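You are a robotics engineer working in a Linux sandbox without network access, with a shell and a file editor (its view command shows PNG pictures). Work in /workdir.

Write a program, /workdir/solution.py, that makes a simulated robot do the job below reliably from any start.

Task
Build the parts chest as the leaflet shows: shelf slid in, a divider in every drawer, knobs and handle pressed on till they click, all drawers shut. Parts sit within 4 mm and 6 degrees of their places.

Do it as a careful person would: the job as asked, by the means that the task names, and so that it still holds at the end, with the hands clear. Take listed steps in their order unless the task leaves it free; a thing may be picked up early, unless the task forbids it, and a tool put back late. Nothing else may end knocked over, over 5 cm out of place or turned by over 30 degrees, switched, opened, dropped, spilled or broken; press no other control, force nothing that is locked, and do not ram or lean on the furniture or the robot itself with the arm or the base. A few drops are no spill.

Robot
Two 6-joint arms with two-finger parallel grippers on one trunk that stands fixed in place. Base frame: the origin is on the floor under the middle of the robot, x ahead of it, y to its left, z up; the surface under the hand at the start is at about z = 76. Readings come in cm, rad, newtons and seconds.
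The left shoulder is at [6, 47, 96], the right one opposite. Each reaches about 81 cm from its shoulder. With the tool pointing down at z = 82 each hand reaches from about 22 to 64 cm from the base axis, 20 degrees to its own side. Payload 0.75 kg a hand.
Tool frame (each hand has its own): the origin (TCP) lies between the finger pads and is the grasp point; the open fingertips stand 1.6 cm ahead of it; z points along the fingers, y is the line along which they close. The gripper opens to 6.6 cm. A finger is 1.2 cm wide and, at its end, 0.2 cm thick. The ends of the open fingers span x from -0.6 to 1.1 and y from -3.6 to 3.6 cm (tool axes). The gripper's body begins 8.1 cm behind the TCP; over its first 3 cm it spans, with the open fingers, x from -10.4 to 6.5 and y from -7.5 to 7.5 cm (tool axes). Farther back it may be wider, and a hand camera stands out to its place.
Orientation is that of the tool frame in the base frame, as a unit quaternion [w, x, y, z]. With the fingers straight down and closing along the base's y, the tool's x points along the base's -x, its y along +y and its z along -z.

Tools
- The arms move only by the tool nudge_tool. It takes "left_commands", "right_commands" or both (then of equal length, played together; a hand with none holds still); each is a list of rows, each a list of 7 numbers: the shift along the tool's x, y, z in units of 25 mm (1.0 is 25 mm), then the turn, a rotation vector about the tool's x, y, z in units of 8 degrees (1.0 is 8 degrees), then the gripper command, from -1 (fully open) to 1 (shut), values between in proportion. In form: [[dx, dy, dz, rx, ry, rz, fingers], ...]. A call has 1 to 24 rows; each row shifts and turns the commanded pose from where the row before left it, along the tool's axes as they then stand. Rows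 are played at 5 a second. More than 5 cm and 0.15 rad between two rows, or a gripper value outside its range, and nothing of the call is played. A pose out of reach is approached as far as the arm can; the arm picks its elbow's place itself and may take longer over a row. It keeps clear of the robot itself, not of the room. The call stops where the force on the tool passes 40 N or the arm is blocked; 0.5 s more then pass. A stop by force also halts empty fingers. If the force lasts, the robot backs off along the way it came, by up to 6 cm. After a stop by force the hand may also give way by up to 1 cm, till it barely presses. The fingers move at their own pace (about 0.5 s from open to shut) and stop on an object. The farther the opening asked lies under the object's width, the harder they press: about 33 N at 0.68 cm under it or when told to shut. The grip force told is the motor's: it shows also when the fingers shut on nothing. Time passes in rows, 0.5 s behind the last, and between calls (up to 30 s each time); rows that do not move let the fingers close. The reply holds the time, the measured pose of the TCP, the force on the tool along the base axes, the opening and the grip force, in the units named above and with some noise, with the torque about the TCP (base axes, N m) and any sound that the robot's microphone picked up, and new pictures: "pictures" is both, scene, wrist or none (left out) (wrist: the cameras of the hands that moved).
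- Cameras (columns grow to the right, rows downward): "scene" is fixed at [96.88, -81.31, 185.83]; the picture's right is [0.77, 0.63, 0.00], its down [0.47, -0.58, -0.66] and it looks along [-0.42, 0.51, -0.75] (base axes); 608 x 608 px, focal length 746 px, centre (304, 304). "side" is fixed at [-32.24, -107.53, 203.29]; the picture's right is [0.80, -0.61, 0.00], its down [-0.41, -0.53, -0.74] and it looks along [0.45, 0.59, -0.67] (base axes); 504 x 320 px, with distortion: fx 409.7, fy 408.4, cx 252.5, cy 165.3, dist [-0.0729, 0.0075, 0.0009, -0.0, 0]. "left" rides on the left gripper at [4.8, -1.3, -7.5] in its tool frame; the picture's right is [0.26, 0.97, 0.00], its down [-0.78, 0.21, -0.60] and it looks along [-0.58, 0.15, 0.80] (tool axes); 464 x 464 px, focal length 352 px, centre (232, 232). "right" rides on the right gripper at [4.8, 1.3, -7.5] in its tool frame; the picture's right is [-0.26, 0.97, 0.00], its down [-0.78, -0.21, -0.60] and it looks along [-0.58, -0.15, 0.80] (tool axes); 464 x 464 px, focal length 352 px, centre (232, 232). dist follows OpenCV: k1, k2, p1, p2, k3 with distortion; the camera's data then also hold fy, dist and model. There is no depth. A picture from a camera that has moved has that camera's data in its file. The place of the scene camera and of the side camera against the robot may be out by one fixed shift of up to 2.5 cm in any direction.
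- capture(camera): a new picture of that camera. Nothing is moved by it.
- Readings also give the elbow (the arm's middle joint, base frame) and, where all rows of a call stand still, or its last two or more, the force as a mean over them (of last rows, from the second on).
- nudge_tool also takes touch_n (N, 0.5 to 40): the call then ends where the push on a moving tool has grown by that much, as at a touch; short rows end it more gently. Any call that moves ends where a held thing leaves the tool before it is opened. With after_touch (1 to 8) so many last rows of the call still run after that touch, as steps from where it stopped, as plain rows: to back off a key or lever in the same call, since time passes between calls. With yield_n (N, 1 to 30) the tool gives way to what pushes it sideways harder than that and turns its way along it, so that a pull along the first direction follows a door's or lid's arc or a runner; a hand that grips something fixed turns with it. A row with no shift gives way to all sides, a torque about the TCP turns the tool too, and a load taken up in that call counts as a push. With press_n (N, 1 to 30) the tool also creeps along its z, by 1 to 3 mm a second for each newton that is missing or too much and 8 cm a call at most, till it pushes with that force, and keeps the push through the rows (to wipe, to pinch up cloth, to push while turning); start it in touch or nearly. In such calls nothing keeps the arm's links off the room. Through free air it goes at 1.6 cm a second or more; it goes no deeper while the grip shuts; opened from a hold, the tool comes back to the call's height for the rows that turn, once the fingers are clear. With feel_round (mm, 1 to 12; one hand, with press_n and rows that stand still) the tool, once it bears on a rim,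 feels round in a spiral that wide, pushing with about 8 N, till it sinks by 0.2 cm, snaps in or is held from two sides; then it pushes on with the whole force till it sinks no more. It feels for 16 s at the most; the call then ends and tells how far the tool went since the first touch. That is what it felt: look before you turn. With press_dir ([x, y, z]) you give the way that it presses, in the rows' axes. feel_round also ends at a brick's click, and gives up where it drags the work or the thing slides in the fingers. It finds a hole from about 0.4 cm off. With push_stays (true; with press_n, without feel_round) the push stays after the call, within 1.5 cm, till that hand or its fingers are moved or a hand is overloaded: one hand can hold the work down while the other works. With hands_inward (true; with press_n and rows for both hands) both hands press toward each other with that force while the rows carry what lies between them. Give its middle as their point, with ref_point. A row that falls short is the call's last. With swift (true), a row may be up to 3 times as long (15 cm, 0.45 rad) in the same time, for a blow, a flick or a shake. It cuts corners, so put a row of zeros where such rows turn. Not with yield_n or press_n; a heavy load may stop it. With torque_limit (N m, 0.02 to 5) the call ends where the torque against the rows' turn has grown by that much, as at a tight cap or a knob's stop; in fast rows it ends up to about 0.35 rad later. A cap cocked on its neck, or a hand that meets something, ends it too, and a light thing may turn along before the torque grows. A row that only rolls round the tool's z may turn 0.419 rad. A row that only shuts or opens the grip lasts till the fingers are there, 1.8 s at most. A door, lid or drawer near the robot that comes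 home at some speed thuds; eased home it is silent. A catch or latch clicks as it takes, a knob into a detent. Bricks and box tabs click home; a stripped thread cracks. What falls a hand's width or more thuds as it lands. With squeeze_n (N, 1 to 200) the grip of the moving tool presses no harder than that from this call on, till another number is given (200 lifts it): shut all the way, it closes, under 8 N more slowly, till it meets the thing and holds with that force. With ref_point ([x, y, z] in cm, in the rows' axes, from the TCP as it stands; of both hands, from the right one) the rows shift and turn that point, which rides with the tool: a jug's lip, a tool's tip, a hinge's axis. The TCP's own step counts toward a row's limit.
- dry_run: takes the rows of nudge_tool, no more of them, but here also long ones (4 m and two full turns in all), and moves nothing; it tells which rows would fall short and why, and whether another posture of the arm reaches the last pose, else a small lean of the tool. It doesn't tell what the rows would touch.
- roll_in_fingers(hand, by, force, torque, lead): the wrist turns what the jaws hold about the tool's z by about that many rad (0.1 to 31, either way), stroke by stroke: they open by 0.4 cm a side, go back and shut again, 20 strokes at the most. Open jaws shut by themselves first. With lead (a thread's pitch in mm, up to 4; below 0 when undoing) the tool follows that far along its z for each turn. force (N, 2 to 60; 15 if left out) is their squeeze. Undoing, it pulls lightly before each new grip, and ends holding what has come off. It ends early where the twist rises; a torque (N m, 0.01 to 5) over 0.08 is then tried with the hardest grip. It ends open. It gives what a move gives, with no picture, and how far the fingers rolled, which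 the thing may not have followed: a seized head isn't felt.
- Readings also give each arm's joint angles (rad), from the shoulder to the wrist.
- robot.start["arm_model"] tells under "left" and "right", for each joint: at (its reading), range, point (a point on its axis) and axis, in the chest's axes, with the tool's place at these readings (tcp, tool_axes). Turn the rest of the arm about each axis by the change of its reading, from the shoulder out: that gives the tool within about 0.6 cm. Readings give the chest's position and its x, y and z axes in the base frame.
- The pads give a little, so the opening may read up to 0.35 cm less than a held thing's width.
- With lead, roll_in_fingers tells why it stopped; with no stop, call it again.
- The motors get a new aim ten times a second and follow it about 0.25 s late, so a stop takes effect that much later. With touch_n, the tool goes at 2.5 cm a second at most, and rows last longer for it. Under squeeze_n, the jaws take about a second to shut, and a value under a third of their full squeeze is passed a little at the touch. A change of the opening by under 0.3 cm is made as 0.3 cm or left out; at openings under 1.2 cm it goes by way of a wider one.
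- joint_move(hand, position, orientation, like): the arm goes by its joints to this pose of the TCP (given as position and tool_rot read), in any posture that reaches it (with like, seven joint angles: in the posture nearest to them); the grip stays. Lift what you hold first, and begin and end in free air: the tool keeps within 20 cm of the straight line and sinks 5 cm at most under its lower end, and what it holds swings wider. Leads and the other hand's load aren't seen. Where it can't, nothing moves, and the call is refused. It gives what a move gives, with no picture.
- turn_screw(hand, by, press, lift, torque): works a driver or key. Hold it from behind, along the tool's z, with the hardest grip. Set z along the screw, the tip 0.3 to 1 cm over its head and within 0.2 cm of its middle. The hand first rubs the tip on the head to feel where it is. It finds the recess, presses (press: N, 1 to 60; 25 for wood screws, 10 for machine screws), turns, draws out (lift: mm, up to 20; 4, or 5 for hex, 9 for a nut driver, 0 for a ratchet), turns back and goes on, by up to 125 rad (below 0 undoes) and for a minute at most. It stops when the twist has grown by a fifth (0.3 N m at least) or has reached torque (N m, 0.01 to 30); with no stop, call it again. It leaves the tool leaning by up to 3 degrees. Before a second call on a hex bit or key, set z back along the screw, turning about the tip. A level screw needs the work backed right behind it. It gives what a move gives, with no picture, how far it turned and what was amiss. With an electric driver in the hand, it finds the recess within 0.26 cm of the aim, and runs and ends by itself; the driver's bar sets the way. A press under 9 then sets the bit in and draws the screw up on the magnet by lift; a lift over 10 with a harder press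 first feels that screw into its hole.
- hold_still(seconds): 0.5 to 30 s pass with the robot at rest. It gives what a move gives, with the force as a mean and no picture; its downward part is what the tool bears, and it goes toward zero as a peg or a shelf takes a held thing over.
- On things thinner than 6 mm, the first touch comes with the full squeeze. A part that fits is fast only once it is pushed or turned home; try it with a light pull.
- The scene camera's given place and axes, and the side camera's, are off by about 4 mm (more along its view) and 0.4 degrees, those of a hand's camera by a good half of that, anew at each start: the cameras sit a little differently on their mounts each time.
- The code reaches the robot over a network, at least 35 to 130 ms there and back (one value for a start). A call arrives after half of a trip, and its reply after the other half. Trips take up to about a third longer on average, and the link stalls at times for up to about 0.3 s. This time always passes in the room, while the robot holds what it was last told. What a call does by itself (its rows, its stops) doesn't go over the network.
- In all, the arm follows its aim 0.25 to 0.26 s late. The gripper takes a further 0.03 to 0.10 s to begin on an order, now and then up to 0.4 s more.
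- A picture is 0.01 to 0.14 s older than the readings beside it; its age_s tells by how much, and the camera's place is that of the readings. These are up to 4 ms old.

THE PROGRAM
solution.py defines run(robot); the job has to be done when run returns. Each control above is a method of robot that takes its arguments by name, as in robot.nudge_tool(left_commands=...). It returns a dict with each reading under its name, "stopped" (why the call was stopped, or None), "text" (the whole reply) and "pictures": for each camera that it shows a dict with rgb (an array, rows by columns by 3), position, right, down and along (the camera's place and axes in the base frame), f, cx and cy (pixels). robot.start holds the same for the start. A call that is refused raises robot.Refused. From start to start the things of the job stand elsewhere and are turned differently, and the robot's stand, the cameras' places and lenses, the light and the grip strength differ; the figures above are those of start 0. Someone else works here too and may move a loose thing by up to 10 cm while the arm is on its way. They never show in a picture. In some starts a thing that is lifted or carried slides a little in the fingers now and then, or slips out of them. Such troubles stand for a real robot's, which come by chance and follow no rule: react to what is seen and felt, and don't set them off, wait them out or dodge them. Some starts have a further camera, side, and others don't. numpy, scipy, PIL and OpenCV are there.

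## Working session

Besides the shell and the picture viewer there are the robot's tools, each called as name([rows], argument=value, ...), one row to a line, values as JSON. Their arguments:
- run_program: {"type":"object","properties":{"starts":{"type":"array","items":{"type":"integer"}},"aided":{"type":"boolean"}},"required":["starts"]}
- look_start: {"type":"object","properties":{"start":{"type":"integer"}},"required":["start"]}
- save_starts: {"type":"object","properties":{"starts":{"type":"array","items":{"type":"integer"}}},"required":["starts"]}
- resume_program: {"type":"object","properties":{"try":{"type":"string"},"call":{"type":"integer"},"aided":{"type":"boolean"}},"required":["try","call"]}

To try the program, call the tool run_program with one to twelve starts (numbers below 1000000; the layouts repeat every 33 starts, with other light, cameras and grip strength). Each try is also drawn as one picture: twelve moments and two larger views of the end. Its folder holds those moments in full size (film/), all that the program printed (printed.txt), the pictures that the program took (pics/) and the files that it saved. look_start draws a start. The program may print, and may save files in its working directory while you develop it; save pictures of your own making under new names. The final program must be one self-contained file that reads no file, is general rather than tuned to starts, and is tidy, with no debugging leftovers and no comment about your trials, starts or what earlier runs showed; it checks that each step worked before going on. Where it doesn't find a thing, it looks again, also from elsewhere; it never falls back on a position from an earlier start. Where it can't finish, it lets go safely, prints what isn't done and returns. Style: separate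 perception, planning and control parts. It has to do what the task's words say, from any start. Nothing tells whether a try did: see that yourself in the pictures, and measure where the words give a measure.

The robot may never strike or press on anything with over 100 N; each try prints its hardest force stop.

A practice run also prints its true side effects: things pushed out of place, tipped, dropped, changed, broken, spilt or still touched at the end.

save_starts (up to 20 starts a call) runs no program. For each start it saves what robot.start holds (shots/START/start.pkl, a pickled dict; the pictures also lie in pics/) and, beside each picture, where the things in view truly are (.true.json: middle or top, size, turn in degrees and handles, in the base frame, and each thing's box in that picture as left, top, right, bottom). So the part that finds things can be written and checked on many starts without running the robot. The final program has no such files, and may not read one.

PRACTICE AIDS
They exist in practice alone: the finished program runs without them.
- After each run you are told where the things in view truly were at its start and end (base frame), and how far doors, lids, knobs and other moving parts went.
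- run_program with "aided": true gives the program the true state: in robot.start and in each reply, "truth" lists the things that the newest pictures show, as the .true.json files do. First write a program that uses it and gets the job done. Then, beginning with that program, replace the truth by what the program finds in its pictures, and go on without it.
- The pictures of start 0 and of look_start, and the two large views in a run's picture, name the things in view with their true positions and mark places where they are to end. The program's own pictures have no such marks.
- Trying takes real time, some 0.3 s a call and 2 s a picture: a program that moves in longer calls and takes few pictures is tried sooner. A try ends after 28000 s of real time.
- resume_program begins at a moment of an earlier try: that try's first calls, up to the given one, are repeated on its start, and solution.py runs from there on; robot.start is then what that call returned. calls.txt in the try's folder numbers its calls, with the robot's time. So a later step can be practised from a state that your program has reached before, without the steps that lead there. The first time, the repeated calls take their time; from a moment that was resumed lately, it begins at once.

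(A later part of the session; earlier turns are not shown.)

```bash
cd /workdir/dev; cat src/40* src/48* src/50* src/52*
```

```text
# ---------------------------------------------------------------------------
# Perception: fitting a shape's edges to pictures
# ---------------------------------------------------------------------------

PROFILE = np.arange(-40, 41)
RANDOM = np.random.default_rng(0)
BEARINGS = [*np.eye(3), *-np.eye(3), *map(unit, itertools.product((-1, 1), repeat=3))]


class Solids:
    """The boxes of several placed shapes, for rays and distances."""

    def __init__(self, placed):
        placed = list(placed)
        self.centres = np.reshape([point for shape, frame in placed for point in apply(frame, shape.centres)], (-1, 3))
        self.halves = np.reshape([half - shape.inset for shape, _ in placed for half in shape.halves], (-1, 3))
        self.axes = np.reshape([frame[:3, :3] for shape, frame in placed for _ in shape.halves], (-1, 3, 3))

    def local(self, points, chosen=slice(None)):
        return (points[None] - self.centres[chosen, None]) @ self.axes[chosen]

    def hide(self, eye, points, slack=0.04):
        """Which points lie behind a box as seen from the eye."""
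        start = self.local(eye[None])
        ways = self.local(points) - start + 1e-9
        halves = np.maximum(self.halves - slack, 0.02)[:, None]
        first, second = (-halves - start) / ways, (halves - start) / ways
        enter, leave = np.minimum(first, second).max(2), np.maximum(first, second).min(2)
        return np.any((enter < leave) & (enter < 0.995) & (leave > 0), axis=0)


def lump_outlines(lumps, view):
    """Places and spans of the outlines of round bodies; the nearer ones hide the farther."""
    points, spans, hulls = [], [], []
    for lump in sorted(lumps, key=lambda cloud: np.linalg.norm(cloud.mean(0) - view.camera[:3, 3])):
        pixels = view.project(lump)[0].astype(np.float32)
        order = cv2.convexHull(pixels, returnPoints=False).ravel()
        for first, second in zip(order, np.roll(order, 1)):
            middle = tuple(map(float, (pixels[first] + pixels[second]) / 2))
            if all(cv2.pointPolygonTest(hull, middle, True) < -1 for hull in hulls):
                points.append((lump[first] + lump[second]) / 2)
                spans.append(lump[second] - lump[first])
        hulls.append(pixels[order])
    return np.array(points), np.array(spans)


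def seen_pieces(shape, frame, view, solids):
    """Places and spans of the pieces of a shape's edges that a picture can show."""
    eye = view.camera[:3, 3]
    points, spans = apply(frame, shape.points), shape.spans @ frame[:3, :3].T
    across = cross(spans, points - eye)
    points = points + across * (shape.radii / (np.linalg.norm(across, axis=1) + 1e-9))[:, None]
    if shape.lumps:
        outline = lump_outlines([apply(frame, lump) for lump in shape.lumps], view)
        points, spans = np.vstack([points, outline[0]]), np.vstack([spans, outline[1]])
    seen = view.shows(points) | view.shows_in_hand(points)
    seen[seen] = ~solids.hide(eye, points[seen])
    return points[seen], spans[seen]


def edge_profiles(shape, frame, views, others, ways):
    """For each piece of edge: how edge-like the picture is across it, and how the ways of moving shift it.

    Shifts are in steps of the profile, which are a pixel or less apart for small ways.
    """
    solids = Solids(list(others) + [(shape, frame)] * shape.opaque)
    strengths, slopes, steps = [np.zeros((0, len(PROFILE)))], [np.zeros((0, len(ways)))], [np.zeros(0)]
    for view in views:
        points, spans = seen_pieces(shape, frame, view, solids)
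        pixels = view.project(points)[0]
        along = view.project(points + spans / 2)[0] - view.project(points - spans / 2)[0]
        lengths = np.linalg.norm(along, axis=1)
        long = lengths > 1.5
        if not long.any():
            continue
        points, pixels, along = points[long], pixels[long], along[long]
        normals = along[:, ::-1] * (1, -1) / lengths[long, None]
        moves = ways[:, None, :3] + cross(ways[:, None, 3:], (points - frame[:3, 3])[None])
        slope = 100 * np.sum((view.project(points + moves / 100)[0] - pixels) * normals, axis=2).T
        step = np.maximum(0.4, np.linalg.norm(slope, axis=1) * 2.5 / PROFILE[-1])
        samples = (pixels[:, None, None] + (normals * step[:, None])[:, None, None] * PROFILE[:, None]
                   + along[:, None, None] * np.linspace(-0.4, 0.4, 5)[:, None, None]).astype(np.float32)
        samples = samples.reshape(-1, len(PROFILE), 2)
        tones = cv2.remap(view.tones, samples, None, cv2.INTER_LINEAR, borderMode=cv2.BORDER_REPLICATE)
        change = np.gradient(tones.reshape(len(points), 5, -1, 3).mean(1), axis=1)
        contrast = np.linalg.norm(change * shape.emphasis, axis=2) / np.minimum(step, 1.0)[:, None]
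        clear = cv2.remap(view.clear, samples, None, cv2.INTER_NEAREST).reshape(len(points), 5, -1).min(1)
        clear[~view.shows(points)] = 1
        strengths.append(np.where(clear > 0, contrast / (contrast + 0.06), 0.3))
        slopes.append(slope / step[:, None])
        steps.append(step)
    return np.vstack(strengths).astype(np.float32), np.vstack(slopes), np.concatenate(steps)


def sample_profiles(strengths, shifts):
    """Each profile's strength at a number of shifts."""
    rows = np.broadcast_to(np.arange(len(strengths), dtype=np.float32)[:, None], shifts.shape)
    return cv2.remap(strengths, (shifts + PROFILE[-1]).astype(np.float32), np.ascontiguousarray(rows),
                     cv2.INTER_LINEAR, borderMode=cv2.BORDER_REPLICATE)


def best_move(strengths, slopes, count):
    """The mix of the ways of moving that lays the pieces on the strongest edges, by an annealed search."""
    size = slopes.shape[1]
    curvature = slopes.T @ slopes / len(slopes)
    guesses = np.vstack([np.zeros(size), RANDOM.normal(size=(3 * count, size))])
    for blur in (4.0, 2.8, 2.0, 1.4, 1.0, 0.7, 0.4, 0.2, 0.1):
        smooth = cv2.GaussianBlur(strengths, (0, 1), max(blur / 2, 0.5))
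        scores = sample_profiles(smooth, slopes @ guesses.T).sum(0) - 0.15 * np.sum(guesses ** 2, axis=1)
        best = guesses[np.argsort(-scores)[:count // 16]]
        stride = np.linalg.cholesky(np.linalg.inv(curvature * size / blur ** 2 + np.eye(size) * 16 / blur))
        guesses = np.vstack([best, np.repeat(best, 15, axis=0) + RANDOM.normal(size=(15 * len(best), size)) @ stride.T])
    return best.mean(0)


def fit_edges(shape, frame, views, ways, others=(), rounds=(1.0, 0.25), count=320):
    """Lays a shape onto its edges in the pictures.

    ways are the twists, one standard deviation long, by which it may be off. Returns the pose,
    the share of the visible pieces that found an edge, and the number of those pieces.
    """
    ways = np.array(ways, float)
    for scale in rounds:
        strengths, slopes, _ = edge_profiles(shape, frame, views, others, ways * scale)
        if len(slopes) < 6:
            return frame, 0.0, 0
        frame = nudged(frame, best_move(strengths, slopes, count) @ ways * scale)
    return (frame, *edge_support(shape, frame, views, others))


def found_edges(strengths):
    """For each profile, how clearly it has an edge in its middle, from 0 to 1."""
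    here = strengths[:, PROFILE[-1] - 2:PROFILE[-1] + 3].max(1)
    return np.clip((here - np.median(strengths, axis=1)) / 0.25, 0, 1)


def edge_support(shape, frame, views, others=()):
    strengths = edge_profiles(shape, frame, views, others, np.zeros((1, 6)))[0]
    return (float(found_edges(strengths).mean()), len(strengths)) if len(strengths) else (0.0, 0)


def fit_widely(shape, frame, views, ways, others=()):
    """Like fit_edges, but a poor fit is tried again from farther off."""
    fit = fit_edges(shape, frame, views, ways, others)
    if fit[1] >= 0.86 or fit[2] < 12:
        return fit
    _, spreads, axes = np.linalg.svd(np.array(ways)[:, :3])
    wider = [fit_edges(shape, shifted(frame, 3.5 * spreads * bearing @ axes), views, ways, others) for bearing in BEARINGS]
    wider.append(fit_edges(shape, frame, views, ways, others, (2.2, 0.6, 0.2), 640))
    return max((wide for wide in wider if wide[1] > fit[1] + 0.08 and wide[2] > 0.6 * fit[2]),
               key=lambda wide: wide[1], default=fit)


def fit_together(sightings):
    """The one mix of ways that best explains several sightings (shape, frame, view, others, ways).

    Each sighting tells how the same ways show in it. Also returns the support and the count of each.
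    """
    measured, qualities = [], []
    for shape, frame, view, others, ways in sightings:
        fitted, support, count = fit_widely(shape, frame, [view], np.linalg.qr(ways, mode="r"), others)
        log("  sighting", shape.name, view.arm.side, dd(frame, fitted), round(support, 2), count)
        shot("s", view, [(shape, fitted)])
        qualities.append((support, count))
        if support > 0.5:
            strengths, slopes, steps = edge_profiles(shape, fitted, [view], others, np.eye(6) / 1000)
            rows = slopes * (1000 / 1.5 * steps * found_edges(strengths))[:, None]
            measured.append((rows @ ways.T, rows @ difference(frame, fitted)))
    mix, trust = np.zeros(len(sightings[0][4])), np.ones(len(measured))
    for _ in range(6):
        mix = np.linalg.solve(np.eye(len(mix)) + sum(t * rows.T @ rows for t, (rows, _) in zip(trust, measured)),
                              0 * mix + sum(t * rows.T @ seen for t, (rows, seen) in zip(trust, measured)))
        trust = [1 / (1 + np.sum((rows @ mix - seen) ** 2) / 10) for rows, seen in measured]
    log("  trust", np.round(trust, 2), round(mix @ mix, 1))
    return mix, qualities


def ways_about(ways, start, end):
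    """Twists about one frame's origin, told about another's."""
    ways = np.array(ways, float)
    return np.c_[ways[:, :3] + cross(ways[:, 3:], end[:3, 3] - start[:3, 3]), ways[:, 3:]]


def free_ways(shift, turn):
    return np.diag([shift] * 3 + [turn] * 3)


def level_ways(shift, turn):
    return [np.r_[X * shift, 0, 0, 0], np.r_[Y * shift, 0, 0, 0], np.r_[0, 0, 0, Z * turn]]


def tilting_ways(lift, tilt):
    return [np.r_[Z * lift, 0, 0, 0], np.r_[0, 0, 0, X * tilt], np.r_[0, 0, 0, Y * tilt]]


def held_ways(shape, tool, frame, slide, swivel):
    """A thing between the pads may slide along them and swivel on them. The handle also rolls on the rod that they hold."""
    x, y, z = tool[:3, :3].T
    turns = [x * DEG, y * swivel, z * DEG]
    if shape is HANDLE:
        rod = max(frame[:3, :3].T, key=lambda axis: abs(axis @ x))
        turns = [1.5 * rod * swivel, 2 * y * swivel, cross(rod, y) * DEG]
    lever = frame[:3, 3] - apply(tool, Z * 0.8)
    return ([np.r_[shift, 0, 0, 0] for shift in (x * slide, y * 0.04, z * slide)]
            + [np.r_[cross(turn, lever), turn] for turn in turns])
# ---------------------------------------------------------------------------
# Perception: measuring one thing in a picture from close by
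# ---------------------------------------------------------------------------


def fit_standing(thing, view, others):
    """The frame of a thing that stands on the bench, or None if it is not near its known place."""
    tilts = tilting_ways(0.15, 1.5 * DEG) if thing.askew or thing.shape is SHELF else tilting_ways(0.08, 0.2 * DEG)
    ways = level_ways(0.3, (6 if thing.shape is KNOB else 3) * DEG) + tilts
    frame, support, count = fit_widely(thing.look, thing.frame, [view], ways, others)
    if thing.shape is KNOB and support < 0.9:
        frame, support, count = refit_knob((frame, support, count), thing.frame, [view], ways, others)
    log("measure", thing.shape.name, desc(frame), dd(thing.frame, frame), round(support, 2), count)
    shot("m", view, thing.placed(frame))
    return frame if support > (0.45 if distance(frame, thing.frame) < 0.4 else 0.62) else None


def slid_frames(thing, frame, tool):
    """Where a thing may be that has slid far between the pads, or has also swivelled under its weight."""
    axis, pads = tool[:3, 1], apply(tool, Z * 0.8)
    down = unit(axis[2] * axis - Z)
    aside = [shifted(frame, side * 0.8 * cross(down, axis) + drop * down) for side in (-1, 1) for drop in (0, 0.9)]
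    lower = [shifted(frame, drop * down) for drop in (0.7, 1.3, 1.9, 2.5)]
    droop = np.sign(cross(apply(frame, thing.shape.middle) - pads, -Z) @ axis) * 16 * DEG
    return aside + lower + [pose(pads, rotation(droop * axis)) @ shifted(low, -pads) for low in lower]


def stray_edges(shape, frame, view):
    """The share of a plain box's outline in a picture that is taken up by edges which are not its own."""
    corners = view.project(apply(frame, list(itertools.product(*zip(shape.low, shape.high)))))[0]
    inside = cv2.fillConvexPoly(np.zeros_like(view.clear), cv2.convexHull(np.clip(corners, -9000, 9000).astype(np.int32)), 1)
    points, spans = seen_pieces(shape, frame, view, Solids([(shape, frame)]))
    pieces = view.project(np.stack([points - spans / 2, points + spans / 2], 1))[0]
    cv2.polylines(inside, pieces.astype(np.int32), False, 0, 9)
    contrast = np.hypot(*np.gradient(view.tones[..., 0]))[inside & view.clear > 0]
    return float(ramp(contrast, 0.02, 0.05).sum() / (len(contrast) + 1))


def fit_held(thing, frame, view, others):
    """The frame of the thing between the fingers, which may have slid from a frame; None if it does not show."""
    ways = held_ways(thing.shape, view.tool, frame, 0.2, 3 * DEG)
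    fits = [fit_widely(thing.look, frame, [view], ways, others)]
    if fits[0][1] < (0.88 if thing.shape is DRAWER else 0.68) and thing.shape is not HANDLE:
        far = [fit_edges(thing.look, start, [view], ways, others) for start in slid_frames(thing, frame, view.tool)]
        fits += [fit for fit in far if fit[1] > 0.68 and apply(fit[0], thing.underside)[:, 2].min() > TABLE_Z - 0.6]
    if thing.shape is DRAWER:
        fits = [(fitted, support - max(0.0, stray_edges(thing.look, fitted, view) - 0.1), count) for fitted, support, count in fits]
    fitted, support, count = max(fits, key=lambda fit: fit[1] - 4 / (fit[2] + 1) + 0.05 * (fit is fits[0]))
    log("hold", thing.shape.name, dd(frame, fitted), round(support, 2), count, len(fits))
    shot("h", view, thing.placed(fitted))
    return fitted if support > 0.55 else None


def fit_seated(part, target, frame, way, view):
    """How far a part is short of its seat on a target at some frame, or None if it does not show there."""
    others = [(target.shape, frame)] + [entry for other in target.fitted if other is not part
                                        for entry in other.placed(frame @ other.frame) if entry[0].opaque]
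    ways = [np.r_[frame[:3, :3] @ axis * (0.3 if axis @ way else 0.07), 0, 0, 0] for axis in np.eye(3)]
    ways.append(np.r_[0, 0, 0, Z * 0.7 * DEG])
    fitted, support, count = fit_widely(part.look, frame @ part.frame, [view], ways, others)
    log("seated", part.shape.name, dd(frame @ part.seat, fitted), round(support, 2), count, true_offset(None, part.shape, target, part.seat))
    shot("home", view, part.placed(fitted))
    return float((part.seat - inverse(frame) @ fitted)[:3, 3] @ way) if support > (0.78 if part.shape is HANDLE else 0.55) and count >= 8 else None
# ---------------------------------------------------------------------------
# Planning: what is in the way
# ---------------------------------------------------------------------------


class Relief:
    """The height of all that stands on the bench, on a grid. A standing handle topples easily and gets more room."""

    CELL, CORNER, SIZE = 0.2, np.array([26.0, -80.0]), (310, 780)

    def __init__(self, world, *without):
        self.edge, self.things = world.edge, [thing for thing in world.things if thing not in without]
        self.heights = np.maximum(self.patches(world.clutter, 60, 15), self.patches(world.blind, 2 * KNOB_RADIUS, 3))
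        slabs = []
        for shape, frame in world.placed(*without):
            boxes = zip(shape.centres, shape.halves)
            if shape is LEAFLET:
                boxes = [((4, 0, z), (4, 21, 1)) for z in range(1, 31, 2)]
            elif shape is DRAWER:
                boxes = [(shape.middle, shape.high - shape.middle)]
            elif shape is HANDLE and frame[2, 2] > 0.5:
                boxes = [(shape.middle, shape.high - shape.middle + (1.0, 1.0, 0.3))]
            for centre, half in boxes:
                corners = apply(frame, centre + half * np.array(list(itertools.product((-1, 1), repeat=3))))
                slabs.append((corners[:, 2].max() - TABLE_Z, corners[:, :2]))
        standing = np.zeros_like(self.heights)
        for height, outline in sorted(slabs, key=lambda slab: slab[0]):
            cells = np.round((outline - self.CORNER) / self.CELL * 16).astype(np.int32)
            cv2.fillConvexPoly(standing, cv2.convexHull(cells), float(height), shift=4)
        self.heights = np.maximum(self.heights, standing)
        self.widened = {}

    def patches(self, places, height, size):
        heights = np.zeros(self.SIZE[::-1], np.float32)
        heights[tuple(self.cells(places)[::-1])] = height
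        return cv2.dilate(heights, np.ones((size, size), np.uint8))

    def cells(self, points):
        return [np.clip((points[..., axis] - self.CORNER[axis]) / self.CELL + 0.5, 0, self.SIZE[axis] - 1)
                .astype(np.int32) for axis in (0, 1)]

    def under(self, points, reach):
        """The greatest height within a level distance of each point."""
        radius = round(reach / self.CELL)
        if radius not in self.widened:
            disc = cv2.getStructuringElement(cv2.MORPH_ELLIPSE, (2 * radius + 1,) * 2)
            self.widened[radius] = cv2.dilate(self.heights, disc)
        columns, rows = self.cells(points)
        return self.widened[radius][rows, columns]

    def rise(self, frames, points, margin, radius=0.0, floor=0.0, droop=0.0):
        """How far each frame has to be raised for balls round these of its points to keep a margin from the things.

        Above things they keep droop more; from the bare bench they need only keep the distance floor.
        """
        points = apply_each(frames, points)
        heights = self.under(points, margin + radius)
        return TABLE_Z + radius + np.max(np.where(heights > 0, heights + margin + droop, floor) - points[..., 2], axis=1)

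    def hand_rise(self, tools, opening, margin, floor=0.0):
        return np.maximum(self.rise(tools, finger_points(round(opening, 1)), margin, floor=floor),
                          self.rise(tools, BALLS, 0.3 + margin, BALL_RADIUS, 0.5))

    def clears(self, frames, points, margin, floor=0.0):
        return self.rise(frames, points, margin, floor=floor) <= 0

    def clears_hand(self, tools, opening, margin, floor=0.0):
        return self.hand_rise(tools, opening, margin, floor) <= 0

    def crowding(self, tools, opening):
        """A cost for the hand's nearness to things, infinite where it would touch them."""
        costs = np.where(self.clears_hand(tools, opening, 0.0), 4.0, np.inf)
        for margin, cost in ((0.4, 1.2), (1.0, 0.0)):
            fits = np.flatnonzero(costs < np.inf)
            costs[fits[self.clears_hand(tools[fits], opening, margin)]] = cost
        return costs
# ---------------------------------------------------------------------------
# Planning: the ways to hold each part
# ---------------------------------------------------------------------------


class Grip:
    """The tool's pose in a part's frame, given by the fingertips' place and angles in degrees.

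    The hand may lean at the approach; the part then rights itself in the fingers.
    They close to the width, or to at most the slack more.
    """

    def __init__(self, tips, yaw, pitch, width, opening, cost=0.0, lean=0.0, slack=0.0, resting=np.eye(4)):
        self.pose, self.approach = (inverse(resting) @ pose(tips, tool_axes(yaw * DEG, pitch * DEG, angle * DEG))
                                    @ pose(-FINGERTIP) for angle in (0, lean))
        self.tips, self.yaw, self.pitch, self.lean = np.array(tips, float), yaw, pitch, lean
        self.width, self.slack, self.opening, self.cost = width, slack, opening, cost

    def price(self, arm):
        return self.cost + 1.5 * arm.setbacks[self]


def lowest_tips(pitch, gap):
    """The height of the fingertips' middle when their lower corner is a gap above a surface."""
    return gap + 0.5 * abs(math.sin(pitch * DEG))


CASE_GRIPS = [Grip((0, y, CASE_TOP + lowest_tips(pitch, 0.05)), yaw, pitch, 1.4, 3.2,
                   pitch / 25 + abs(math.cos(yaw * DEG)))
              for y in (-SOCKET_Y, SOCKET_Y) for yaw in np.add.outer((0, 180), (0, 45, 67.5, 90, 112.5, 135)).flat
              for pitch in (0, 20, 35)]

SHELF_GRIPS = [Grip((x * math.cos(yaw * DEG), y, SHELF_PLATE + lowest_tips(pitch, 0.15 + abs(lean) / 60)), yaw, pitch,
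                    0.12, 2.0, abs(lean) / 2.5 + abs(x) / 5 + 2 * (pitch > 45), lean, abs(lean) / 35)
               for y in (-RIB_Y, RIB_Y) for yaw in (0, 180) for lean in (0, -8, 8, -16, 16, -24, 24, -31, 31)
               for x, pitch in ((0, 0), (0, 20), (0, 40), (-2.7, 25), (-2.7, 40), (-2.7, 50))
               if abs(lean) < 20 or pitch < 30]

DIVIDER_GRIPS = [Grip((0, 0, DIVIDER_TOP - 1.1), yaw, pitch, 0.16, 1.8, pitch / 20)
                 for yaw in (90, -90) for pitch in (0, 15, 30)]

DRAWER_GRIPS = [Grip((x * math.cos(yaw * DEG), 0, z), yaw, pitch, 5.1, 6.2, abs(x) / 5 + (z > 2) * 2 + (pitch < 0))
                for yaw in (0, 180) for z in (1.4, 2.4)
                for x, pitch in ((2.3, -20), (2.3, 0), (0, 0), (0.5, 20), (1, 40), (-2.6, 25), (-2.6, 42))]

SPARE_GRIPS = [Grip((x * math.cos(yaw * DEG), 0, 1.4), yaw, pitch, 5.1, 6.2, 3)
               for yaw in (0, 180) for x, pitch in ((-2.6, 13), (-1.2, 22), (0.5, 30), (2, 35))]

# To slide a drawer in, the camera has to look toward the case
SLIDING_GRIPS = [grip for grip in DRAWER_GRIPS if grip.yaw == 0]

WALL_GRIPS = [Grip((x, math.sin(yaw * DEG), DRAWER_TOP - 1.1), yaw, pitch, 0.12, 2.0, 7)
              for x in (-4.1, 4.1) for yaw in (-90, 90) for pitch in (0, 25, 45)]
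TUMBLED_GRIPS = [Grip(Z * (outline.high[2] - 1.8), yaw, pitch, 2 * outline.high[1], 2 * outline.high[1] + 1.1, 2,
                      resting=frame) for frame, outline in TUMBLES for yaw in (0, 180) for pitch in (0, 20)]


def knob_grip(yaw, pitch, opening, cost, gap=0.2, slack=0.0):
    middle = -X * (1.1 - 0.65 * abs(math.sin(yaw * DEG)))
    ahead = 0.4 * math.sin(pitch * DEG) * rot_z(yaw * DEG)[:, 0]
    return Grip(middle + ahead + Z * (lowest_tips(pitch, gap) - KNOB_RADIUS), yaw, pitch, 1.6, opening, cost, slack=slack)


KNOB_GRIPS = [knob_grip(yaw, pitch, opening, (pitch < 0) + (opening < 3))
              for yaw in (0, 180) for pitch in (-20, 0, 22, 40) for opening in (3.2, 2.4)]
ROUGH_KNOB_GRIPS = ([knob_grip(yaw, pitch, 3.4, 3 + pitch / 20 + 2 * (yaw % 90 == 60), slack=0.9)
                     for yaw in range(0, 360, 30) if yaw % 180 for pitch in (0, 25, 40, 49)]
                    + [knob_grip(yaw, 49, 3.2, 3) for yaw in (0, 180)]
                    + [knob_grip(yaw, pitch, 1.9, 6, gap=0.5) for yaw in (0, 180) for pitch in (0, 20)])

LEG_GRIPS = [Grip((BAR_Z - 0.95 + 0.35 * math.sin(pitch * DEG), y, lowest_tips(pitch, 0.05)), yaw,
                  pitch * math.cos(yaw * DEG), 0.95, 2.0, (25 - pitch) / 10, resting=HANDLE_LYING)
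             for y in (-SOCKET_Y, SOCKET_Y) for yaw in (0, 180) for pitch in (15, 25)]
LYING_GRIPS = ([Grip((0, y, lowest_tips(pitch, 0.05)), yaw, pitch, 0.93, 2.4, abs(y) / 2 + pitch / 20, resting=HANDLE_LYING)
                for y in (-1.8, 0, 1.8) for yaw in (-90, 90) for pitch in (0, 20, 40)]
               + [Grip((BAR_Z - 0.95 + 0.35 * math.sin(pitch * DEG) * math.cos(yaw * DEG), y, lowest_tips(pitch, 0.05)),
                       yaw, pitch, 0.95, 2.0, 2 + pitch / 20, slack=0.2, resting=HANDLE_LYING)
                  for y in (-SOCKET_Y, SOCKET_Y) for yaw in (0, 180) for pitch in (0, 20, 40)])
BAR_GRIPS = [Grip((0, 0, BAR_Z - 0.9), yaw, pitch, 0.93, 2.6, abs(pitch) / 20)
             for yaw in (-90, 90) for pitch in (-15, 0, 15, 30)]

GRIPS = {CASE: CASE_GRIPS, SHELF: SHELF_GRIPS, DIVIDER: DIVIDER_GRIPS, DRAWER: DRAWER_GRIPS + SPARE_GRIPS,
         KNOB: KNOB_GRIPS + ROUGH_KNOB_GRIPS, HANDLE: LEG_GRIPS + LYING_GRIPS + BAR_GRIPS}
STANCES = {KNOB: [pose(Z * KNOB_RADIUS)], HANDLE: [HANDLE_LYING, HANDLE_STANDING]}

# Where the shut fingertips bear on a part to push it home
PUSHES = {SHELF: [Grip((-4.7, y, -0.4), 0, pitch, 0, 0, abs(pitch - 36) / 10) for y in (-RIB_Y, RIB_Y) for pitch in (36, 45)],
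          DRAWER: [Grip((-DRAWER_END - KNOB_LENGTH - 0.4, 0, 1.5), 0, pitch, 0, 0, abs(pitch - 36) / 10)
                   for pitch in (36, 45)],
          DIVIDER: [Grip(Z * DIVIDER_TOP, yaw, pitch, 0, 0, pitch / 10) for yaw in (0, 180) for pitch in (0, 15)],
          HANDLE: [Grip(Z * BAR_Z - WIRE_RADIUS * tool_axes(yaw * DEG, pitch * DEG)[:, 2], yaw, pitch, 0, 0,
                        abs(pitch) / 8 + abs(lean) / 15, lean)
                   for yaw in (0, 180) for pitch in (-10, 0, 10, 20) for lean in (0, -20, 20, -35, 35)]}


def grips_for(thing):
    """A drawer can also be taken by an end wall that has no knob."""
    walls = [grip for grip in WALL_GRIPS if thing.shape is DRAWER and (grip.tips[0] > 0 or not thing.parts(KNOB))]
    return GRIPS[thing.shape] + walls + TUMBLED_GRIPS * thing.askew
```

```bash
cd /workdir/dev; cat src/55* src/56*
```

```text
# ---------------------------------------------------------------------------
# Planning: routes by which parts get from grip to grip
# ---------------------------------------------------------------------------

HOVER = 3.5
MOVE_PRICE = 8.0


class NoWay(Failure):
    """Planning finds no way."""


def movable(thing):
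    return thing.shape in PARTS and thing.shape is not DIVIDER and not thing.parts(DRAWER)


def hovering(tools, height=HOVER, up=Z):
    """The poses from which the hand goes down to these."""
    return shifted(tools, height * (0.5 * up - 0.5 * tools[..., :3, 2]))


def clearing_height(thing, grip):
    """The height of hovering at which the fingertips are just above the thing that they are to take."""
    return 3.8 if thing.shape is DRAWER and grip.width > 1 else 1.9


def pose_costs(arm, relief, tools, opening):
    """What it costs a hand to come down to each pose."""
    costs = arm.strain(tools)
    reached = np.flatnonzero(costs < np.inf)
    above = hovering(tools[reached])
    costs[reached] = np.maximum(costs[reached], arm.strain(above)) + relief.crowding(tools[reached], opening)
    costs[reached[~relief.clears_hand(above, opening, 0.4)]] = np.inf
    return costs


def putting_costs(arm, relief, tools, opening):
    """A thing is not put down where a hand could only just take it again, and rather where it can come straight down."""
    costs = pose_costs(arm, relief, tools, opening)
    good = np.flatnonzero(costs < 7)
    costs[costs >= 7] = np.inf
    costs[good] += np.minimum(arm.strain(shifted(tools[good], 7 * Z)) / 4, 3)
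    return costs


def grip_costs(arm, relief, frames, grips):
    """A table of costs, with a row for each frame of the part and a column for each grip."""
    return np.stack([pose_costs(arm, relief, frames @ grip.approach, grip.opening) + grip.price(arm)
                     for grip in grips], 1)


def way_costs(ways, relief, frames):
    """For each frame of a part, the costs of the ways (arm, grip, cost of going on) to take it."""
    return np.stack([pose_costs(arm, relief, frames @ grip.approach, grip.opening) + grip.price(arm) + onward
                     for arm, grip, onward in ways], 1)


def readiness(ways, relief, frames):
    return way_costs(ways, relief, frames).min(1)


def away_from(places, reach):
    def worth(relief, frames):
        gaps = np.min([np.linalg.norm(frames[:, :2, 3] - place[:2, 3], axis=1) for place in places], axis=0)
        return np.where(gaps > reach, 0.0, np.inf)
    return worth


def before_case(case, points):
    """Which points lie in the space before the case's front, where parts are slid in."""
    local = apply(inverse(case), points)
    return (local[..., 0] < 0) & (local[..., 0] > -21) & (np.abs(local[..., 1]) < 12.5)


def stances(thing):
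    """The ways in which a thing can rest, the one nearest to its present attitude first."""
    tumbled = [frame for frame, _ in TUMBLES if thing.askew and frame[2, :3] @ thing.frame[2, :3] > 0.9]
    return sorted(STANCES.get(thing.shape, [np.eye(4)]) + tumbled, key=lambda frame: -frame[2, :3] @ thing.frame[2, :3])


def free_spots(world, relief, thing, postures, step=2.0):
    """Frames at which a thing can rest in some stances on the bare bench, and a cost for tight, far or hindering ones."""
    places = np.stack(np.meshgrid(np.arange(world.edge + 3, 68, step), np.arange(-62, 62, step)), -1).reshape(-1, 2)
    places = np.c_[places, np.zeros(len(places))]
    places = places[relief.under(places, 1.0) == 0]
    frames = np.vstack([shifted(np.tile(flat_pose(0, 0, yaw * DEG) @ stance, (len(places), 1, 1)), places)
                        for stance in postures for yaw in range(0, 360, 15 if thing.shape is CASE else 30)])
    points = apply_each(frames, thing.underside)
    free = (points[..., 0].min(1) > world.edge + 1.0) & (relief.under(points, 0.8).max(1) == 0)
    frames, points = frames[free], points[free]
    costs = (2.5 * (relief.under(points, 2.0).max(1) > 0) + 1.0 * (points[..., 0].min(1) < world.edge + 3)
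             + np.linalg.norm(frames[:, :3, 3] - thing.frame[:3, 3], axis=1) * (1 + 2 * len(world.shunned)) / 12)
    for frame in world.shunned:
        costs += 2 * MOVE_PRICE * (np.linalg.norm(frames[:, :2, 3] - frame[:2, 3], axis=1) < 5)
    for case in world.all(CASE):
        if case is not thing:
            costs += 4.0 * before_case(case.frame, points).any(1)
    return frames, costs


def fragility(worth, relief, frames):
    """How much dearer it is to go on from each frame, whose worth is finite, if the thing comes to stand a little off it."""
    costs = []
    for x, y, yaw in ((0, 0, 0), (1, 1, 1), (1, -1, -1), (-1, 1, -1), (-1, -1, 1)):
        off = shifted(frames, (0.3 * x, 0.3 * y, 0))
        off[:, :3, :3] = rot_z(1.5 * yaw * DEG) @ frames[:, :3, :3]
        costs.append(worth(relief, off))
    return np.max(costs, axis=0) - costs[0]


def case_touches(cases, points, margins):
    """Which frames of the case come within their margins of some of the points."""
    local = (points - cases[:, None, :3, 3]) @ cases[:, :3, :3]
    return np.all(np.abs(local) < CASE.high + np.reshape(margins, (-1, 1)), axis=2).any(1)


def passed_over(case, spots, things):
    """Which of the things the case would pass over on its straight way to a spot: a row for each spot."""
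    twists = [difference(case.frame, spot) for spot in spots]
    frames = np.array([nudged(case.frame, share * twist) for twist in twists for share in np.arange(1, 12) / 12])
    return np.stack([case_touches(frames, apply(thing.frame, thing.underside), 0.9).reshape(len(spots), -1).any(1)
                     for thing in things], 1)


def crossing_costs(case, spots, things):
    """The case has little to hold it by, so it is kept low: parts are cleared from its way, and the rest shunned."""
    passed = passed_over(case, spots, things)
    fixed = passed[:, [not movable(thing) for thing in things]].sum(1)
    return np.where(fixed < 2, MOVE_PRICE * (passed.sum(1) + 1.5 * fixed), np.inf)


def wrist_turns(arm, start, ends):
    """A cost for each of the ends at which the hand only gets from a start by turning the long way round."""
    return 2 * MOVE_PRICE * ramp(np.nan_to_num(np.abs(arm.solve(ends)[:, 5] - arm.solve(start)[5])), 2.8, 4.5)


def plan_move(arms, world, thing, worth):
    """The first move (arm, grip, spot) of the cheapest route to a good place, or None to leave the thing be.

    worth gives the cost of going on from each of an array of frames, among the things of a relief.
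    """
    relief = Relief(world, thing)
    unlucky = MOVE_PRICE * max(0, thing.setbacks - 2)
    staying = worth(relief, thing.frame[None])[0] + unlucky
    if staying < MOVE_PRICE:
        return None
    holds = [(arm, grip) for arm in arms for grip in grips_for(thing)]
    taking = np.array([grip_costs(arm, relief, thing.frame[None], [grip])[0, 0] for arm, grip in holds])
    spots, spot_costs = free_spots(world, relief, thing, stances(thing)[:1 + thing.askew])
    near = np.linalg.norm(spots[:, :2, 3] - thing.frame[:2, 3], axis=1) < 4
    to_go = direct = worth(relief, spots) + spot_costs + MOVE_PRICE + unlucky * near

    def costs_at(chosen, wanted):
        table = np.full((len(spots), len(holds)), np.inf)
        for index in np.flatnonzero(wanted):
            arm, grip = holds[index]
            table[chosen, index] = putting_costs(arm, relief, spots[chosen] @ grip.pose, grip.opening) + grip.price(arm)
        return table

    totals = taking + costs_at(to_go < np.inf, taking < np.inf) + to_go[:, None]
    if min(staying, np.min(totals, initial=np.inf)) > 2.5 * MOVE_PRICE and taking.min() < np.inf:
        costs = costs_at(slice(None), (taking < np.inf) | [grip.cost < 3 or thing.askew for _, grip in holds])
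        for _ in range(3):
            onward = np.min(costs + to_go[:, None], axis=0, initial=np.inf)
            to_go = np.minimum(to_go, np.min(costs + onward, axis=1) + spot_costs + MOVE_PRICE)
        totals = taking + costs + to_go[:, None]
    least = np.min(totals, axis=1, initial=np.inf)
    if np.any(least < staying):
        final = to_go[least.argmin()] == direct[least.argmin()]
        rivals = np.flatnonzero((to_go == direct) & (least < staying) if final else least < least.min() + MOVE_PRICE)
        rivals = rivals[np.argsort(least[rivals])[:400 if thing.shape is CASE else 150]]
        spots, totals = spots[rivals], totals[rivals]
        if final:
            totals += np.minimum(fragility(worth, relief, spots), np.inf if thing.shape is CASE else 3 * MOVE_PRICE)[:, None]
        if thing.shape is CASE:
            totals += crossing_costs(thing, spots, relief.things)[:, None]
            totals += np.stack([wrist_turns(arm, thing.frame @ grip.pose, spots @ grip.pose) for arm, grip in holds], 1)
        spot, hold = np.unravel_index(totals.argmin(), totals.shape)
        log("plan", thing.shape.name, round(staying, 1), round(least.min(), 1), round(totals.min(), 1), final, len(rivals))
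        if totals[spot, hold] < staying:
            return (*holds[hold], spots[spot])
    if staying == np.inf:
        raise NoWay(f"no way to bring the {thing.shape.name} where it is needed")
    return None


def taking_cost(arms, world, thing):
    relief = Relief(world, thing)
    return min(grip_costs(arm, relief, thing.frame[None], grips_for(thing)).min() for arm in arms)


def reaching_points(arms, relief, thing, most=12):
    """For each of the best ways to take a thing, the points that the hand fills as it comes down, and their radii."""
    ways = [(arm, grip, 0.0) for arm in arms for grip in grips_for(thing)]
    costs = way_costs(ways, relief, thing.frame[None])[0]
    tools = [(thing.frame @ ways[index][1].approach, ways[index][1].opening)
             for index in np.argsort(costs) if costs[index] < np.inf]
    return [body_balls(None, tool, opening) for tool, opening in tools[:most] + tools[most::4]]


def in_the_way(cases, reaches, margin):
    """Which frames of the case leave none of these ways to take a thing."""
    blocked = np.ones(len(cases), bool)
    for centres, radii in reaches:
        blocked[blocked] = case_touches(cases[blocked], centres, margin + radii)
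    return blocked


def plan_room(arms, world, thing, others, plan):
    """One of some others that hinders a plan for a thing, and the worth of the places that it might go to.

    They are thought away, first singly and then more and more, until the plan works; those that
    are hemmed in themselves come late, and the case last.
    """
    cases = [other for other in others if other.shape is CASE]
    others = sorted(set(others) - set(cases), key=lambda other: distance(other.frame, thing.frame))
    handy = [other for other in others if taking_cost(arms, world, other) < np.inf]
    others = handy + [other for other in others if other not in handy]
    heaps = [others[:count + 1] for count in range(len(others))]
    trial = copy.copy(world)
    for gone in [[other] for other in handy] + heaps + [heap + [case] for case in cases for heap in ([], others)]:
        trial.things = [kept for kept in world.things if kept not in gone]
        with contextlib.suppress(NoWay):
            move, other = plan(trial), gone[-1]
            reaches = reaching_points(arms, Relief(trial, thing), thing) if other.shape is CASE else []
            if reaches and in_the_way(other.frame[None], reaches, 0.7)[0]:
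                return other, lambda relief, frames: np.where(in_the_way(frames, reaches, 2.0), np.inf, 0.0)
            return other, away_from([thing.frame, other.frame] + ([move[2]] if move else []), 5 + thing.radius + other.radius)
    raise NoWay(f"no way to bring the {thing.shape.name} where it is needed")


def plan_clearing(arms, world, case, spot):
    """A part that lies in the case's way to a spot and can be moved, and the worth of places for it; or None."""
    parts = [thing for thing in world.things if movable(thing) and thing is not case]
    for part in itertools.compress(parts, passed_over(case, [spot], parts)[0] if parts else ()):
        worth = away_from(np.linspace(case.frame, spot, 5), 1.5 + case.radius + part.radius)
        with contextlib.suppress(NoWay):
            if plan_move(arms, world, part, worth):
                return part, worth
    return None


def setting_down(frames, hold, opening):
    """Tool poses at which a held thing rests at these frames, or as near as the bench lets the fingers go."""
    tools = frames @ inverse(hold)
    lowest = apply_each(tools, finger_points(round(opening, 1)))[..., 2].min(1)
    return shifted(tools, np.maximum(TABLE_Z + 0.03 - lowest, 0)[:, None] * Z)


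def plan_put(arm, world, thing, hold, opening, worth):
    """The best spot at which a hand can put down what it holds."""
    relief = Relief(world, thing)
    spots, costs = free_spots(world, relief, thing, stances(thing))
    putting = pose_costs(arm, relief, setting_down(spots, hold, opening), opening)
    costs += putting + 3 * MOVE_PRICE * (putting > 7) + MOVE_PRICE * thing.askew * (spots[:, 2, 2] < UPRIGHT)
    good = np.flatnonzero(costs < np.inf)
    if not len(good):
        raise NoWay(f"no room to put down the {thing.shape.name}")
    if worth:
        costs[good] += np.minimum(worth(relief, spots[good]), 3 * MOVE_PRICE)
    return spots[costs.argmin()]
# ---------------------------------------------------------------------------
# Planning: the hands' paths. A path is three lists of legs of tool poses: rising, crossing and landing.
# ---------------------------------------------------------------------------

HAND_MARGINS, LOAD_MARGINS = (1.4, 0.6), (2.0, 1.4, 0.6)
CARRY_HEIGHTS = np.array([2.0, 3.2, 4.4, 5.5, 7.0, 9.0, 11.0, 13.0, 16.0, 20.0])
# The margins that a level carry may keep from things, each with its cost in centimetres of height
CARRY_MARGINS = {1.8: 0.0, 1.1: 2.2, 0.6: 6.0}
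# The things that are carried level, and by how much each may come to hang lower
DROOPS = {CASE: 2.4, SHELF: 0.9, DRAWER: 0.9}


def straight(start, end, step=3.5):
    whole = difference(start, end)
    count = int(max(np.linalg.norm(whole[:3]) / step, np.linalg.norm(whole[3:]) / 0.13)) + 1
    return np.array([nudged(start, whole * (index + 1) / count) for index in range(count)])


def sweeps(arm, start, end):
    """Ways between two poses that turn about the vertical, the short and the long way round."""
    turn = end[:3, :3] @ start[:3, :3].T
    short = flat_state(pose(axes=turn))[2]
    tilt = rotation_vector(rot_z(-short) @ turn)
    for angle in (short, short - math.copysign(2 * math.pi, short)):
        count = int(max(distance(start, end) / 3.5, (abs(angle) + np.linalg.norm(tilt)) / 0.13)) + 1
        tools = [pose(start[:3, 3] + share * (end - start)[:3, 3], rot_z(share * angle) @ rotation(share * tilt) @ start[:3, :3])
                 for share in np.arange(1, count) / count]
        yield np.array([arm.within_reach(tool, 59.8) for tool in tools] + [end])


def swing(arm, start, end):
    """The way between two poses on which all joints turn evenly."""
    first, last = arm.solve(start), arm.solve(end)
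    if np.isnan([first, last]).any():
        return end[None]
    count = int(np.sum(np.abs(last - first) * (14, 14, 10, 5, 7, 5))) + 1
    return np.array([arm.forward(first + (last - first) * (index + 1) / count) for index in range(count)])


def halved(start, tools):
    """The poses of a way from a start together with those halfway between them."""
    return np.vstack([tools, (np.vstack([start[None], tools[:-1]]) + tools) / 2])


def body_balls(arm, tool, opening):
    """Centres and radii of balls that cover a hand and, if its arm is given, the forearm."""
    fingers = finger_points(round(opening, 1))
    centres = [apply(tool, BALLS), apply(tool, fingers)]
    radii = [np.full(len(BALLS), BALL_RADIUS), np.zeros(len(fingers))]
    if arm is not None:
        elbow, wrist = arm.chain(arm.solve(tool))[2][2:4]
        centres.append(np.linspace(wrist, elbow, 8))
        radii.append(np.full(8, 4.5))
    return np.vstack(centres), np.concatenate(radii)


def gap_between(first, second):
    (centres_a, radii_a), (centres_b, radii_b) = first, second
    return float(np.nanmin(np.linalg.norm(centres_a[:, None] - centres_b, axis=2) - radii_a[:, None] - radii_b))


def open_paths(arm, relief, start, goal, openings, thing, hold):
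    """Paths that rise, cross straight over the things between and land; the roomy and short ones come first."""
    load = thing and apply(hold, thing.underside)
    log("OPEN PATH", thing.shape.name) if thing and thing.shape in (CASE, SHELF, DRAWER) else None
    brink = min(relief.edge + 3, start[0, 3], goal[0, 3]) - 1 if thing else 0

    def clear(tools, margin, widths=openings):
        free = np.all([relief.clears_hand(tools, width, margin, margin) for width in widths], axis=0)
        if thing:
            free &= relief.clears(tools, load, margin, min(margin, 0.3 + margin / 3)) & (tools[:, 0, 3] > brink * (margin > 1))
        return free

    def stops(end, margin, width):
        """The end and the poses above it that are in free air and in a clear line with it."""
        inward, middle = (unit((aim - end[:3, 3]) * (1, 1, 0)) for aim in (arm.shoulder, 30 * X))
        poses = [arm.within_reach(shifted(end, Z * rise + back)) for rise in (1.5, 3, 5, 8, 12, 17, 24)
                 for back in (0, 5 * inward, 13 * inward, 7 * middle)]
        lines = [straight(end, stop, 1.0) for stop in itertools.compress(poses, clear(np.array(poses), margin))]
        return ([end] * bool(clear(end[None], margin)[0])
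                + [line[-1] for line in lines if arm.glides(line) and clear(line[1:], 0.0, [width]).all()])

    def length(pair):
        corners = (start, *pair, goal)
        aslant = sum(np.linalg.norm((stop - end)[:2, 3]) for stop, end in zip(pair, (start, goal)))
        return aslant + sum(1.5 * math.sqrt(gone) + gone for gone in map(distance, corners, corners[1:]))

    for margin in LOAD_MARGINS if thing else HAND_MARGINS:
        pairs = itertools.product(stops(start, margin, openings[0]), stops(goal, margin, openings[-1]))
        for up, over in sorted(pairs, key=length):
            swings = [] if thing and thing.shape is DRAWER else [swing(arm, up, over)]
            for middle in itertools.chain(sweeps(arm, up, over), swings):
                if clear(halved(up, middle), margin).all() and arm.glides(np.vstack([up[None], middle])):
                    yield [straight(start, up)] * (up is not start), [middle], [straight(over, goal)] * (over is not goal)


def lattice_route(joints, tight, source, target):
    """The best chain of cells through a lattice of joint angles that are NaN where it is barred; or None."""
    cells = np.arange(joints[..., 0].size).reshape(joints.shape[:3])
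    links = []
    for step in list(itertools.product((-1, 0, 1), repeat=3))[:13]:
        near = np.abs(joints - np.roll(joints, step, (0, 1, 2))).max(-1) < 0.5
        lengths = np.where(tight | np.roll(tight, step, (0, 1, 2)), 1 + np.dot(step, step), np.linalg.norm(step))
        links.append((lengths[near], cells[near], np.roll(cells, step, (0, 1, 2))[near]))
    lengths, firsts, seconds = map(np.concatenate, zip(*links))
    graph = sparse.csr_matrix((lengths, (firsts, seconds)), (cells.size, cells.size))
    onward = csgraph.dijkstra(graph, directed=False, indices=cells[target], return_predecessors=True)[1]
    chain = [cells[source]]
    while onward[chain[-1]] >= 0:
        chain.append(onward[chain[-1]])
    return chain if chain[-1] == cells[target] else None


class Carry:
    """Paths on which a thing is held level and as low as can be, going round things rather than over them.

    A state is the thing's x, y and yaw.
    """

    def __init__(self, arm, relief, opening, thing, hold):
        self.arm, self.relief, self.opening, self.thing, self.grasp = arm, relief, opening, thing, inverse(hold)

    def needed(self, states, margin):
        """The height that keeps a margin from the things in each state."""
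        frames, droop = flat_poses(states.reshape(-1, 3)), DROOPS[self.thing.shape]
        return np.maximum(self.relief.rise(frames, self.thing.underside, margin, floor=0.8, droop=droop),
                          self.relief.hand_rise(frames @ self.grasp, self.opening, margin, 0.6)).reshape(states.shape[:-1])

    def raised(self, states, height):
        """The tool's poses at a height, or as high as the arm gets, and their heights."""
        tools = flat_poses(states) @ self.grasp
        heights = np.minimum(height, self.arm.headroom(tools))
        return shifted(tools, heights[..., None] * Z), heights

    def lattice(self, first, last):
        """A lattice of states, well on the bench, and the cells in it that stand for two states."""
        brink = self.relief.edge + self.thing.shape.high[:2].min() + 1.5
        low, high = np.minimum(first, last) - (2, 16, 0), np.maximum(first, last) + (2, 16, 0)
        axes = (np.arange(min(brink - 2, low[0]), max(68, high[0] + 2), 2.0), np.arange(low[1], high[1], 2.0),
                np.arange(-180, 180, 15) * DEG)
        states = np.stack(np.meshgrid(*axes, indexing="ij"), -1)
        ends = [tuple(np.abs(axis - value).argmin() for axis, value in zip(axes, end)) for end in (first, last)]
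        states[ends[0]], states[ends[1]] = first, last
        near_ends = np.min([np.linalg.norm(states[..., :2] - end[:2], axis=-1) for end in (first, last)], axis=0) < 4.5
        allowed = (states[..., 0] > brink - 0.1) | near_ends
        allowed[0] = allowed[:, 0] = False
        return states, allowed, *ends

    def profile(self, route, margin, ends):
        """Heights along a route that only rise and then only fall, from and to at least those of its ends."""
        needs = np.pad(self.needed(route, margin), 1)
        levels = CARRY_HEIGHTS[np.searchsorted(CARRY_HEIGHTS[:-1], np.max([needs[:-2], needs[1:-1], needs[2:]], axis=0))]
        levels[[0, -1]] = np.maximum(levels[[0, -1]], ends)
        return np.minimum(np.maximum.accumulate(levels), np.maximum.accumulate(levels[::-1])[::-1])

    def legs(self, route, margin):
        """A route of states and heights in as few straight legs as stay clear, or None if it cuts a corner."""
        legs = []
        while len(route) > 1:
            for skip, room in [(skip, margin) for skip in range(len(route) - 1, 0, -1)] + [(1, margin * 0.6)]:
                change = route[skip] - route[0]
                count = int(max(np.linalg.norm(change[[0, 1, 3]]) / 3.2, abs(change[2]) / 0.13)) + 1
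                line = np.linspace(route[0], route[skip], 2 * count + 1)
                tools, heights = self.raised(line[:, :3], line[:, 3])
                if np.all(self.needed(line[:, :3], room) <= heights) and self.arm.glides(tools[::2]):
                    break
            else:
                return None
            legs.append(tools[2::2])
            route = route[skip:]
        return legs

    def paths(self, start, goal):
        frames = [tool @ inverse(self.grasp) for tool in (start, goal)]
        ends = np.array([flat_state(frame) for frame in frames])
        states, allowed, source, target = self.lattice(*ends)
        needs = functools.lru_cache(lambda margin: self.needed(states, margin))
        weight = 4 if self.thing.shape is CASE else 1
        for margin, height in sorted(itertools.product(CARRY_MARGINS, CARRY_HEIGHTS),
                                     key=lambda pair: CARRY_MARGINS[pair[0]] + weight * pair[1]):
            if np.any(self.needed(ends, margin) > self.raised(ends, height)[1]):
                continue
            tools, heights = self.raised(states, height)
            joints = self.arm.solve(tools)
            joints[~allowed | (needs(margin) > heights) | (self.arm.room(joints) < 0.03) | (joints[..., 4] < 0.12)] = np.nan
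            chain = lattice_route(joints, needs(max(CARRY_MARGINS)) > heights, source, target)
            if chain:
                route = np.vstack([ends[0], states.reshape(-1, 3)[chain[1:-1]], ends[1]])
                route[:, 2] = np.unwrap(route[:, 2])
                levels = self.profile(route, margin, [frame[2, 3] - TABLE_Z for frame in frames])
                up, over = self.raised(ends, levels[[0, -1]])[0]
                path = [straight(start, up)], self.legs(np.c_[route, levels], margin), [straight(over, goal)]
                if path[1] and self.arm.glides(np.vstack(sum(path, []))):
                    yield path


def plan_path(arm, relief, other, start, goal, openings, thing=None, hold=None):
    """A path from start to goal that keeps off the balls of the other arm.

    The fingers go from the first opening to the second on the crossing. hold is the frame of the thing in the hand.
    """
    def gap(tools):
        return min(gap_between(body_balls(arm, tool, max(openings)), other) for tool in tools)

    paths = open_paths(arm, relief, start, goal, openings, thing, hold)
    if thing and thing.shape in DROOPS and min((tool @ hold)[2, 2] for tool in (start, goal)) > 0.8:
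        paths = itertools.chain(Carry(arm, relief, openings[0], thing, hold).paths(start, goal), paths)
    least_gap = min(3.0, gap([start, goal]) - 0.5)
    for path in paths:
        if gap(np.vstack(sum(path, []))) > least_gap:
            return path
    raise NoWay(f"no clear path for the {arm.side} hand")
```

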